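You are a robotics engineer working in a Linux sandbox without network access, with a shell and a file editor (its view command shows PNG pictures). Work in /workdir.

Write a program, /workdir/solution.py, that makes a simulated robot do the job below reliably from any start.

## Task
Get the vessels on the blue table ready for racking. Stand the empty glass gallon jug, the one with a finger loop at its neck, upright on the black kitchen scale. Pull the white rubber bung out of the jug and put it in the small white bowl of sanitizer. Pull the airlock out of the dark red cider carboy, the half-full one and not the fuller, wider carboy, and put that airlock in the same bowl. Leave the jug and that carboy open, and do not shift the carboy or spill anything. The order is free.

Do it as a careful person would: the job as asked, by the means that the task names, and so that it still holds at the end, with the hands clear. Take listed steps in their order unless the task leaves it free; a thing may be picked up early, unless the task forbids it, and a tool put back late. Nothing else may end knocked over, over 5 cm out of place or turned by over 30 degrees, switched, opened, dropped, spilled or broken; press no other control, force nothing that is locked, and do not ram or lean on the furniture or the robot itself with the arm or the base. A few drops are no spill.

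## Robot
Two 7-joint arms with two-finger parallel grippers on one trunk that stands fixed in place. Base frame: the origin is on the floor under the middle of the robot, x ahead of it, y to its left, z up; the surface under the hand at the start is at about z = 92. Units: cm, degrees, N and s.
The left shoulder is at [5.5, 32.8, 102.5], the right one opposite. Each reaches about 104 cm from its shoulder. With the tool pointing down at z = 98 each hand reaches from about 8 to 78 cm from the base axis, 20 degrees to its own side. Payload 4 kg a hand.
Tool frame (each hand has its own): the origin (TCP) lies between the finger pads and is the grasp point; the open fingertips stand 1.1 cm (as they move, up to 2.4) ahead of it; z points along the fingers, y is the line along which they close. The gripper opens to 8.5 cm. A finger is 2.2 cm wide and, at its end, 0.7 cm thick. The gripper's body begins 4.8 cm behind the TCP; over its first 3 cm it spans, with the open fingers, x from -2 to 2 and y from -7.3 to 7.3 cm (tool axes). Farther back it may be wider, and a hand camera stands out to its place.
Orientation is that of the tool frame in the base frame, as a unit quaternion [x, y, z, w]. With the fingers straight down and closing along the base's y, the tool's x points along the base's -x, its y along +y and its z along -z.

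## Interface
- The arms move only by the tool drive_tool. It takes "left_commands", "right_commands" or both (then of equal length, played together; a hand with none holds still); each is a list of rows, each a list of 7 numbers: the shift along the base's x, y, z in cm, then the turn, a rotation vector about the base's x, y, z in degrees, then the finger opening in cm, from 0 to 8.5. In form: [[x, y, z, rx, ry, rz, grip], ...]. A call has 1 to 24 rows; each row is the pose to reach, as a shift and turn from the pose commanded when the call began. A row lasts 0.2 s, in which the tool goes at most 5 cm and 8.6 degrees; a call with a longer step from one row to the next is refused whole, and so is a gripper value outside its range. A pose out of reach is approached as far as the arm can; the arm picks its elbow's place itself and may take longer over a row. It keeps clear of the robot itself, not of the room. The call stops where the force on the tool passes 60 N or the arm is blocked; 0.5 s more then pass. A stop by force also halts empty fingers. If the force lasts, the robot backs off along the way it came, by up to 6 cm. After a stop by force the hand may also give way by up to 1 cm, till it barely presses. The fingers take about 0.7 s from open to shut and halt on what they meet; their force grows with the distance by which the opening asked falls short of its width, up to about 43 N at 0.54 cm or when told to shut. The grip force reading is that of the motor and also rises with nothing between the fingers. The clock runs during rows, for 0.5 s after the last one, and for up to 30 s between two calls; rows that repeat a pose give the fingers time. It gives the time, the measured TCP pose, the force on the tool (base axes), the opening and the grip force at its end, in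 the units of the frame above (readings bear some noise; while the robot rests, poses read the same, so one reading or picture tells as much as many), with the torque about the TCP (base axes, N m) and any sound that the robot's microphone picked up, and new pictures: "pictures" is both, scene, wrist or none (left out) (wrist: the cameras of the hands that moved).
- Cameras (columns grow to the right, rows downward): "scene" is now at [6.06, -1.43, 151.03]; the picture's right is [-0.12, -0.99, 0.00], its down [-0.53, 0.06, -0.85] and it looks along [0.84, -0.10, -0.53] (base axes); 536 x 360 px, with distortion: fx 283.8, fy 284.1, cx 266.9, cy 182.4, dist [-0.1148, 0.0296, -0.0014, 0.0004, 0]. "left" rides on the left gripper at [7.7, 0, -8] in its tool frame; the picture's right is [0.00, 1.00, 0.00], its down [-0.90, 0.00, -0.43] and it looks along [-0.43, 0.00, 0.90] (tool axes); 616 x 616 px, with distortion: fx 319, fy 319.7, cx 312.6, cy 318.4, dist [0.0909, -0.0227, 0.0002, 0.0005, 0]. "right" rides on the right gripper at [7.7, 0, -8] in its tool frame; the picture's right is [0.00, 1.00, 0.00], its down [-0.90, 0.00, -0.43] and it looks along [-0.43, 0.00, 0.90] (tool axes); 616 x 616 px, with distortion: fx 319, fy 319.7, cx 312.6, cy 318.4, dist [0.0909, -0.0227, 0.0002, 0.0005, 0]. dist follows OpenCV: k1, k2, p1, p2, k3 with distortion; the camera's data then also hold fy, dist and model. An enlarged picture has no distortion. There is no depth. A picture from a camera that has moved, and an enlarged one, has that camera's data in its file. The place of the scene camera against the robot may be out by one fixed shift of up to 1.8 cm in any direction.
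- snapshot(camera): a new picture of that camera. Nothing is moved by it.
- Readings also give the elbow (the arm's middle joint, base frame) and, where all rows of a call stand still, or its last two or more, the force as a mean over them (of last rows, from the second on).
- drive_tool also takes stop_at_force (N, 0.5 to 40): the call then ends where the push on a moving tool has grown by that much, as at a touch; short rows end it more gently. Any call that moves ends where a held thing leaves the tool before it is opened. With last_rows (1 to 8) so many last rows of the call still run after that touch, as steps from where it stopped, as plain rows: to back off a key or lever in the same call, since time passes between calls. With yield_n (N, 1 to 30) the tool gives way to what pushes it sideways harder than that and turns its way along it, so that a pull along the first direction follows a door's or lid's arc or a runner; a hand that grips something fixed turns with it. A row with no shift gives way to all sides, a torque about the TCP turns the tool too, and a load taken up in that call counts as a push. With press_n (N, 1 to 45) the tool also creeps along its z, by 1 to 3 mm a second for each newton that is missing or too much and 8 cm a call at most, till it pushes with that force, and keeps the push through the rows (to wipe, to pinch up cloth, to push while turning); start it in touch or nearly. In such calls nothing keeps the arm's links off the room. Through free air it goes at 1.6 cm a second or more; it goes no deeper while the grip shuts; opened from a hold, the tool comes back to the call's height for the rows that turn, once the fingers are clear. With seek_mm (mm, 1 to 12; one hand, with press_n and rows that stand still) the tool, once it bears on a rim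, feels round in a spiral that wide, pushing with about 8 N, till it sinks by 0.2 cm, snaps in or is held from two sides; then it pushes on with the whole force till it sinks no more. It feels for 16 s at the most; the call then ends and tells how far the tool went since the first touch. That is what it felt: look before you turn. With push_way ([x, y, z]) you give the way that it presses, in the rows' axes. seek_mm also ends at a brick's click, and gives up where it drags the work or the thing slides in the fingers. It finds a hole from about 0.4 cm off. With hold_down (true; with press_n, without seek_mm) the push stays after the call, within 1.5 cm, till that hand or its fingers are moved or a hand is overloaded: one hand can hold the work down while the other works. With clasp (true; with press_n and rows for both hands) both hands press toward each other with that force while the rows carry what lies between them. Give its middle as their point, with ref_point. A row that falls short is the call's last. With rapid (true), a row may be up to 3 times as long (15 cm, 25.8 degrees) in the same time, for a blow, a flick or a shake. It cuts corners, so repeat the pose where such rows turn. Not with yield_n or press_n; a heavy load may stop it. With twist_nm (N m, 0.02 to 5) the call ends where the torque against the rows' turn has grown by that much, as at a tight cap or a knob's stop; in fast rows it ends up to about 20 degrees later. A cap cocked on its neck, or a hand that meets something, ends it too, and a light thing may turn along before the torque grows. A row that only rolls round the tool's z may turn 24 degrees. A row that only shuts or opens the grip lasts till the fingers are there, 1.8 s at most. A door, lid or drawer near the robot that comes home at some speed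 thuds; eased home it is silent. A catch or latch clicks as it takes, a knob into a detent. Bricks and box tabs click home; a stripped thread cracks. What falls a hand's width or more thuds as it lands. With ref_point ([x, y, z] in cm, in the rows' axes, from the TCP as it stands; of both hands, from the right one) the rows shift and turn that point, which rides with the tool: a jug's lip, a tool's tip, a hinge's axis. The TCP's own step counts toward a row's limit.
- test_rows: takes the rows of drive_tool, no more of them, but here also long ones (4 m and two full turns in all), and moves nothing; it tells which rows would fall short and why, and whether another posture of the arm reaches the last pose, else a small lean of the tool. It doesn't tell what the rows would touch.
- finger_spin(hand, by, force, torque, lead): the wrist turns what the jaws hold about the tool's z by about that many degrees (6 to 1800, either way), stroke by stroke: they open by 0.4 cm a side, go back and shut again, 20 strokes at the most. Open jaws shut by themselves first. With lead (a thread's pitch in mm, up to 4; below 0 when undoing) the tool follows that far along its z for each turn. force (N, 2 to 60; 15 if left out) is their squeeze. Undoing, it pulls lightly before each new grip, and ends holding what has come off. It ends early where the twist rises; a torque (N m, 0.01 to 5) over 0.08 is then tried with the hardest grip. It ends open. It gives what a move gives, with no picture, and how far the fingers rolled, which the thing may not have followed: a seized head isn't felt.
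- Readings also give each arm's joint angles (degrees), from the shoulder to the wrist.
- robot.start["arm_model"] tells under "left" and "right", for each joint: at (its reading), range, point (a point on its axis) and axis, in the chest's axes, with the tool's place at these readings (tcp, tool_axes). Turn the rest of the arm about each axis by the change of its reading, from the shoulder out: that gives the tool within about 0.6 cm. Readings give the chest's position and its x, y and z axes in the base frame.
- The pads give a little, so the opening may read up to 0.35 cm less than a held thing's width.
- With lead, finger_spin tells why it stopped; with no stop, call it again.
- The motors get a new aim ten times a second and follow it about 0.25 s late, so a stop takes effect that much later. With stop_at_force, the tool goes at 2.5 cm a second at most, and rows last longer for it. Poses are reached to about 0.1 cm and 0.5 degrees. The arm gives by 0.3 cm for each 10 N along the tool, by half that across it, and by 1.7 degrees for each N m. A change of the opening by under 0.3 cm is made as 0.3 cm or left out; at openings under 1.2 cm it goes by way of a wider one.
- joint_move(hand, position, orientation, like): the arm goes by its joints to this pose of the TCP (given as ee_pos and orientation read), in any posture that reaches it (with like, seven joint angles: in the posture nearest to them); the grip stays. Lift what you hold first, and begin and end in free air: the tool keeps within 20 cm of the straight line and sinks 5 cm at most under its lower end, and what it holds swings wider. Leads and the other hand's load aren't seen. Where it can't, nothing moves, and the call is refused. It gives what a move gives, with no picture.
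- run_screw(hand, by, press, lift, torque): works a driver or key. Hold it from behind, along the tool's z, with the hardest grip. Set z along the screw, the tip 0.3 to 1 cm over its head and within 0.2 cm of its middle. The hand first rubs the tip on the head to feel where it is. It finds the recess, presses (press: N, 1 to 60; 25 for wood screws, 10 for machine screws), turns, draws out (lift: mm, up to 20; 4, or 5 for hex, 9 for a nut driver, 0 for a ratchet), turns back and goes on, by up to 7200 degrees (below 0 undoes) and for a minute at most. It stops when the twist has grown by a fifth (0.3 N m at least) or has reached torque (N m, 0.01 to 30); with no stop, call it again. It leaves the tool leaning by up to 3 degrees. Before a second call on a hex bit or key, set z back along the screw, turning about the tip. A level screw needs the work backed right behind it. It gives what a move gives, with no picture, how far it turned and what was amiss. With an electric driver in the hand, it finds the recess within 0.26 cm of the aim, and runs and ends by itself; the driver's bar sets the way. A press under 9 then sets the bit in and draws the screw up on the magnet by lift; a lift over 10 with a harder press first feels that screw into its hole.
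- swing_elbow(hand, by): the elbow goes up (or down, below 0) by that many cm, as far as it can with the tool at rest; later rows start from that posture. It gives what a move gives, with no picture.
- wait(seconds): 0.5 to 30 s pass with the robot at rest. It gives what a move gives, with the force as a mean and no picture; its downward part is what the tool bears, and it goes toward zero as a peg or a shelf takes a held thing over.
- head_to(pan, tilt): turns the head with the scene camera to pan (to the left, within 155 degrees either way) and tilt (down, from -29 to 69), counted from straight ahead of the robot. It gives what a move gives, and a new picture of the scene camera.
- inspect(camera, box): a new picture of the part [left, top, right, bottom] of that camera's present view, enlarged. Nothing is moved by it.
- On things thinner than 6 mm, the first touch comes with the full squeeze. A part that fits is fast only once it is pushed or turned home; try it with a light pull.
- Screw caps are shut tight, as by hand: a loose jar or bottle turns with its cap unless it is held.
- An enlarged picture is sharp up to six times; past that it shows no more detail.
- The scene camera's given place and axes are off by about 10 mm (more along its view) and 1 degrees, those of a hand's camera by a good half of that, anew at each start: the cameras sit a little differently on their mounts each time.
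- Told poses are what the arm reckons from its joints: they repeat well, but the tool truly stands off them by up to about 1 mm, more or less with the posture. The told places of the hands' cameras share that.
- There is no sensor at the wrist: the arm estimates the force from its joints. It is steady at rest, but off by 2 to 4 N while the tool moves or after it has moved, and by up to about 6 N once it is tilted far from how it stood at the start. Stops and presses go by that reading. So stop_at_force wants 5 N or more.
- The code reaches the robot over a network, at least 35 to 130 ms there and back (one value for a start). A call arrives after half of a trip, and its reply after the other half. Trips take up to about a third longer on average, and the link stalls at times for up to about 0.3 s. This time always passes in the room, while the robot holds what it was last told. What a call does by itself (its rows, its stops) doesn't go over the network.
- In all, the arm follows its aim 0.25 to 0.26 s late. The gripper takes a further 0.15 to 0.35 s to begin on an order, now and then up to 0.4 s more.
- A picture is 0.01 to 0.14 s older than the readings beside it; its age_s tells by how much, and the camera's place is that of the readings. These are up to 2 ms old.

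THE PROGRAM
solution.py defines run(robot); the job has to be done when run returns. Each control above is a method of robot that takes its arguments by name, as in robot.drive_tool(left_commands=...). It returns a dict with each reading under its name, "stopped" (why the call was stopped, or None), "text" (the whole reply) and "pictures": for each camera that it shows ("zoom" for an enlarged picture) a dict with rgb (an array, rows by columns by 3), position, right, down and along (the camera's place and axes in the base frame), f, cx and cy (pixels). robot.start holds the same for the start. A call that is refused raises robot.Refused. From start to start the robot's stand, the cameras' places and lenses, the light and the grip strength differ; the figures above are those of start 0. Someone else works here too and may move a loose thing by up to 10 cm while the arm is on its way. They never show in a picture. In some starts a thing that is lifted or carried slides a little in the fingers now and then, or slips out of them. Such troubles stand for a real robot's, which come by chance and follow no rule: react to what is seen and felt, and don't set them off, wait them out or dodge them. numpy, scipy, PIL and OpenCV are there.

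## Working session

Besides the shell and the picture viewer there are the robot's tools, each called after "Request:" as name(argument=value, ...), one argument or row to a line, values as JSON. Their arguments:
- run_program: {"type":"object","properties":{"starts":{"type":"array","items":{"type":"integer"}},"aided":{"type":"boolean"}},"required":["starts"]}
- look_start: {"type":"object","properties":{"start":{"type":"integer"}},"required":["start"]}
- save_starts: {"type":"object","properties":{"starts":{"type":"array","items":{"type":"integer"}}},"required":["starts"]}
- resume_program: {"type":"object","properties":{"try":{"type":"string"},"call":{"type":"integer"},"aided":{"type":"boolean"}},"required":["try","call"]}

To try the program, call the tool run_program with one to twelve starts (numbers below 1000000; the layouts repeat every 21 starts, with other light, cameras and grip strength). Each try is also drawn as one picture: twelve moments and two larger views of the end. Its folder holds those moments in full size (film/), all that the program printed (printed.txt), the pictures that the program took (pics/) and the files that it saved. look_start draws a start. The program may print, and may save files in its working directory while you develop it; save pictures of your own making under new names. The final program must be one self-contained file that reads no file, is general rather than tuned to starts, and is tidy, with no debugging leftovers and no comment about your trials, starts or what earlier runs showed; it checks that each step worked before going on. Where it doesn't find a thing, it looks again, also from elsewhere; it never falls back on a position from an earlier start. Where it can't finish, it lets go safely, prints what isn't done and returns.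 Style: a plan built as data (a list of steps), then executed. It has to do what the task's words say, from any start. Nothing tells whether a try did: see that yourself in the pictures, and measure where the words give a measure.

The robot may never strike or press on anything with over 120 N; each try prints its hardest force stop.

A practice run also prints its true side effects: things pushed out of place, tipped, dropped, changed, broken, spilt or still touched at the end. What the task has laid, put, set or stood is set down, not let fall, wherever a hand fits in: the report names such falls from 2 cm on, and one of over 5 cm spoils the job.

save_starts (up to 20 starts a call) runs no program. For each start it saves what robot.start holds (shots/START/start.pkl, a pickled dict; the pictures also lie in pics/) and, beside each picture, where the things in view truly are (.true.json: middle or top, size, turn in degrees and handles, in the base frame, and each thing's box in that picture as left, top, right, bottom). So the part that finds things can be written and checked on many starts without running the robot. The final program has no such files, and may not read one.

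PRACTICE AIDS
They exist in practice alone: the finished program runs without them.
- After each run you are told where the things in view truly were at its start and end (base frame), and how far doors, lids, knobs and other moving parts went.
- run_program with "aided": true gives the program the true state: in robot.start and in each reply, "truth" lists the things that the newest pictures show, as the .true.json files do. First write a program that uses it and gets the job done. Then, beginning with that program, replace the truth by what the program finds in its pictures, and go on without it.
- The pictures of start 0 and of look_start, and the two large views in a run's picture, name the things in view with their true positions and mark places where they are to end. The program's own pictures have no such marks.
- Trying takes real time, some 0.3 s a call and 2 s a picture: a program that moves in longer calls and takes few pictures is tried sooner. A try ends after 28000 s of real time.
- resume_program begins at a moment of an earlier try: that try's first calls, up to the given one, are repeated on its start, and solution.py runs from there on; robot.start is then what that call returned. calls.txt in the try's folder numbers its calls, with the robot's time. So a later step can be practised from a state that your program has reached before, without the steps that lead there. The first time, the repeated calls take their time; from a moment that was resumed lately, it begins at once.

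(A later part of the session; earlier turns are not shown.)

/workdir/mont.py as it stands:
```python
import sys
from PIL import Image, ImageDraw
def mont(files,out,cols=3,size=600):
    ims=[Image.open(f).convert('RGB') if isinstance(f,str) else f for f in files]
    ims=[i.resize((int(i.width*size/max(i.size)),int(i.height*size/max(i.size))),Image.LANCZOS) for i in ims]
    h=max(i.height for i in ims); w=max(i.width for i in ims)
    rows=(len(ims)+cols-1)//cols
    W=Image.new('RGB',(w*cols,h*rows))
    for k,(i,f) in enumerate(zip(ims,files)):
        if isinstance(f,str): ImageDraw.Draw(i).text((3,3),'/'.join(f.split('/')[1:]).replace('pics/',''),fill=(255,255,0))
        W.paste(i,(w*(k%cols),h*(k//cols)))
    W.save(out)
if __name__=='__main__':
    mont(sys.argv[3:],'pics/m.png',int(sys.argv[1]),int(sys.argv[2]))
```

View /workdir/pics/m.png

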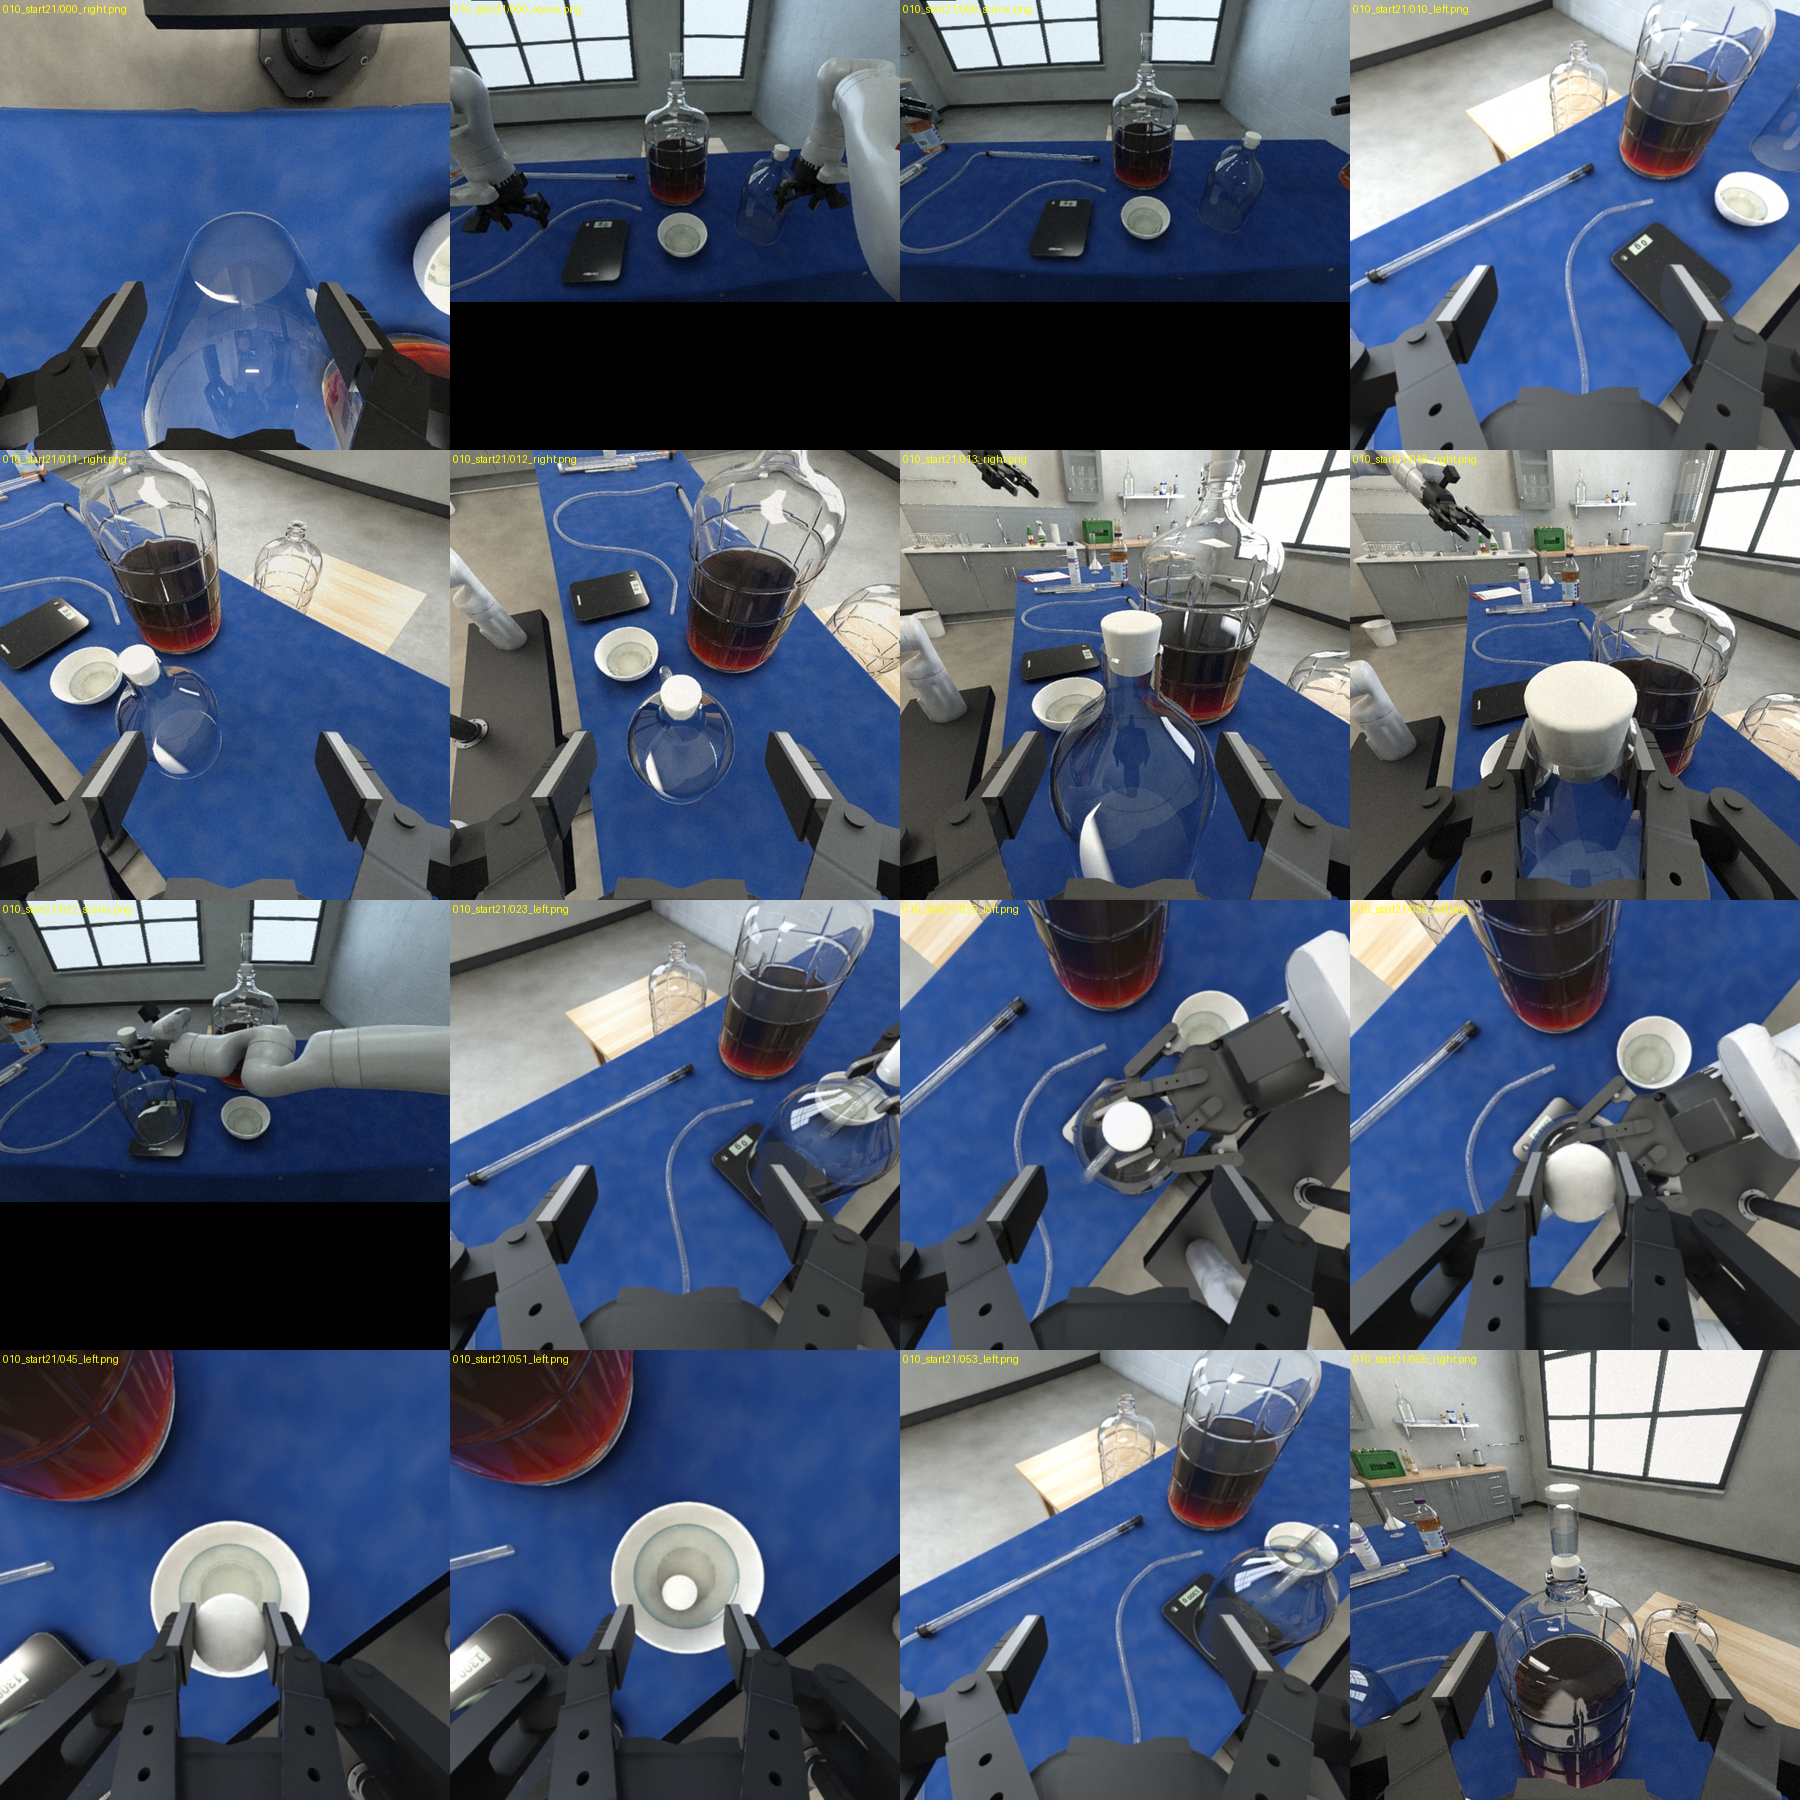

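```bash
cd /workdir && P=runs/010_start21/pics && python3 mont.py 3 520 $P/056_right.png $P/061_right.png $P/065_right.png $P/070_right.png $P/072_scene.png runs/010_start21/film/$(ls runs/010_start21/film | tail -1) && ./sl runs/010_start21 | cut -c1-150 | grep -v '^      T' | sed -n '/^#3[3-9]/,$p' | paste -sd' ' | sed 's/ #/\n#/g' | sed -E 's/ +/ /g; s/ el \[[^]]*\]//g' | cut -c1-200; cat dev/t2.py dev/t3.py dev/t4.py | head -70; cat runs/010_start21/pics/056_right.json
```

```text
#33 t=73.9 go [] l [41.67,22.18,134.9] F [-0.4,-1.2,2.4] w 3.92 42.6 q [-128,-1,-119,57,-27,104,47] r [45.06,-47.93,134.01] F [0.9,-2.2,-0.4] w 8.53 0.0 q [-11,12,64,68,-70,116,89]
#34 t=75.9 go [] l [44.1,-5.01,134.96] F [-2.0,1.2,1.9] w 3.92 43.3 q [-121,-22,-130,32,-34,102,18]
#35 t=76.7 go [] l [43.91,-5.06,134.88] F [1.2,-2.0,1.8] w 3.92 43.1 q [-121,-22,-130,33,-34,102,18]
#36 t=78.6 go [] l [44.02,-4.96,110.0] F [0.0,0.8,2.6] w 3.92 42.8 q [-100,-24,-124,79,-25,68,16]
#37 t=79.4 go [] l [44.04,-4.96,110.04] F [0.2,0.8,2.6] w 3.92 42.6 q [-100,-24,-124,79,-25,68,16]
#38 t=81.2 go [] l [43.09,-3.11,98.81] F [0.2,-0.9,4.2] w 3.92 43.0 q [-102,-25,-128,98,-30,48,24]
#39 t=83.5 down stopped=stopped in row 9 (left hand): the force on the tool changed by as much as was asked l [43.13,-3.2,97.07] F [1.6,1.5,5.7] w 3.92 43.0 q [-102,-27,-129,100,-32,46,26]
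#40 t=84.9 open [] l [43.13,-3.2,97.07] F [1.7,1.4,5.1] w 4.99 0.0 q [-102,-27,-129,100,-32,46,26]
#41 t=87.0 go [] l [43.16,-3.13,111.09] F [-0.5,-0.9,1.8] w 4.96 0.0 q [-99,-21,-123,81,-23,69,16]
#42 t=88.8 go [] l [43.09,-3.18,134.02] F [0.8,1.2,0.5] w 4.96 0.0 q [-74,2,-118,74,1,58,2]
#43 t=92.0 go [] l [45.07,47.99,133.93] F [0.7,-1.5,2.5] w 8.53 0.0 q [-92,51,-128,66,27,86,27]
#44 t=95.0 go [] r [57.36,-20.71,142.5] F [-0.8,-0.6,-1.6] w 8.53 0.0 q [18,-5,30,90,-74,54,78]
#45 t=96.9 go [] r [64.47,-9.16,141.43] F [0.7,-0.2,-1.6] w 8.53 0.0 q [29,1,10,87,-30,11,30]
#46 t=99.2 go [] r [71.57,-5.96,140.29] F [-0.6,-3.6,-0.9] w 8.53 0.0 q [25,12,7,76,-35,12,34]
#47 t=101.8 grip [] r [71.59,-5.98,140.35] F [-2.3,-1.1,1.0] w 3.51 42.8 q [25,12,7,76,-35,12,34]
#48 t=103.5 pull ['heard: pop'] r [71.69,-5.9,141.76] F [-1.1,-0.9,-0.5] w 3.51 43.1 q [28,12,10,73,-32,15,30]
#49 t=105.1 go [] r [71.66,-6.0,146.31] F [-2.1,-2.4,-0.3] w 3.51 42.6 q [31,13,16,64,-26,23,22]
#50 t=107.6 go [] r [44.0,-4.98,134.99] F [-0.4,-0.8,-1.2] w 3.51 42.7 q [56,-12,4,90,32,50,-36]
#51 t=109.5 go [] r [44.06,-4.99,111.92] F [0.6,-1.9,-1.7] w 3.51 42.8 q [51,6,13,91,4,62,-15]
#52 t=110.3 go [] r [43.96,-4.96,112.04] F [0.3,-0.2,-0.2] w 3.51 42.8 q [51,6,13,90,4,62,-14]
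#53 t=112.1 go [] r [45.87,-5.91,101.44] F [-0.3,-0.8,-3.4] w 3.51 42.2 q [50,12,17,104,0,43,-9]
#54 t=115.0 down stopped=stopped in row 12 (right hand): the force on the tool changed by as much as was asked r [45.87,-5.96,98.69] F [-0.3,0.8,-0.9] w 3.51 43.2 q [50,14,16,108,-1,38,-9]
#55 t=116.4 open [] r [45.84,-5.96,98.67] F [-0.6,1.0,-1.9] w 4.64 0.1 q [50,14,16,108,-1,38,-9]
#56 t=118.4 go [] r [45.83,-5.99,112.68] F [2.8,1.1,-0.8] w 4.64 0.0 q [50,7,16,88,2,64,-10]
#57 t=121.4 go [] r [44.99,-47.98,134.0] F [1.0,0.9,-0.5] w 4.64 0.1 q [68,-31,79,69,-14,84,56]
from data import *
import vis,pickle
R=[Run(d) for d in RUNS[10:]]
shots=[[(View(p),*tool(p),8.5) for p in map(pic,r.f[h][:2])] for r in R[:6] for h in('left','right')]
def ev():
    o=[calibrate(s) for s in shots]; return np.mean([q for c,q in o]),np.mean([c for c,q in o],0)
for k,vals in (('t',(.6,.65,.7,.75,.8,.85)),('x',(1.0,1.05,1.1,1.15,1.2)),('dy',(-.3,-.15,0,.15)),('tip',(.6,1.1,1.6))):
    o=PAD[k];res=[]
    for v in vals: PAD[k]=v; res.append(ev()); print(k,v,'%.3f'%res[-1][0],res[-1][1])
    PAD[k]=vals[int(np.argmax([a for a,b in res]))] if k in 'tx' else o
ims=[]
for r in R[1:9:7]:
  T=r.T
  for h,i in (('left',1),('scene',1)):
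    v=r.view(h,i)
    for n,parts,layer,z,st in(('bowl',BOWL,'white',98.8,1),('scale',SCALE,'solid',93.8,1),('carboy',CIDER,'cider',92,1.5)):
        t=np.r_[T[n][:2],z]; p,s=fit([v],parts,layer,t,[6,6,0],st,.3); print(h,n,p-t,'%.2f'%s)
        if r is R[1]: ims.append(draw(v,[c+p for c in parts]))
mont(ims,'/workdir/pics/m.png',6,280)
from data import *
R=[Run(d) for d in RUNS]
import collections
res=collections.defaultdict(list)
for r in R:
  T=r.T
  for h,i in (('left',1),('scene',1),('right',2)):
    v=r.view(h,i); rr,g,b=cv2.split(cv2.GaussianBlur(v.rgb.astype(np.float32),(0,0),.7))
    for c,lo,w in ((20,.12,.25),(8,.12,.25),(8,.08,.2),(3,.1,.25),(3,.05,.2),(8,.05,.15)):
        v.layers['x']=1-np.clip(((b-rr)/(b+rr+c)-lo)/w,0,1); v.cache={}
        t=np.r_[T['scale'][:2],93.8]; p,s=fit([v],[slab(22,17,2,-.1,-1.5)],'x',t,[5,5,0],1,.25); res['scale',h,c,lo,w].append([*(p-t)[:2],s])
    if h!='right':
      for rad,top in ((11.6,19),(11,19),(11,18),(10.5,19)):
        t=np.r_[T['carboy'][:2],92]; p,s=fit([v],[lathe((rad-.8,.7),(rad,2.5),(rad,top))],'cider',t,[6,6,0],1.5,.6); res['cider',h,rad,top].append([*(p-t)[:2],s])
for k in sorted(res,key=str): a=np.array(res[k]); print(k,a.mean(0),a.std(0)[:2],'min %.2f'%a[:,2].min())
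from data import *
import collections,time
res=collections.defaultdict(list)
for d in RUNS[::2]:
  r=Run(d);T=r.T
  for h,i in (('scene',0),('scene',1),('left',1),('right',1)):
    v=r.view(h,i)
    for n,parts,layer,z,st,fine,yaws in(('bowl',BOWL,'white',98.8,1.3,.3,(0,)),('scale',SCALE,'solid',93.8,2,.3,range(0,180,30)),('carboy',CIDER,'cider',92,2,.8,(0,)),('jug',BUNG,'pale',124.55,.5,.12,(0,))):
        t=np.r_[T[n][:2],z]; t0=time.time(); H=search(v,parts,layer,z,st,fine,yaws)
        g=[x for x in H if np.linalg.norm(x[0]-t)<5]; b=[x for x in H if np.linalg.norm(x[0]-t)>=7]
        res[n,h,i].append([g[0][1] if g else 0,b[0][1],time.time()-t0])
for k in sorted(res): a=np.array(res[k]); print(k,'true min/mean',np.array([a[:,0].min(),a[:,0].mean()]),'false max/mean',np.array([a[:,1].max(),a[:,1].mean()]),'margin %.2f t %.1f'%((a[:,0]-a[:,1]).min(),a[:,2].mean()))
{"position": [58.23, -12.08, 150.18], "right": [0.4194, -0.9078, -0.0006], "down": [-0.499, -0.2302, -0.8355], "along": [0.7583, 0.3506, -0.5496], "f": 319.0, "cx": 312.6, "cy": 318.4, "fy": 319.7, "dist": [0.0909, -0.0227, 0.0002, 0.0005, 0], "model": "radial", "age_s": 0.053}
```

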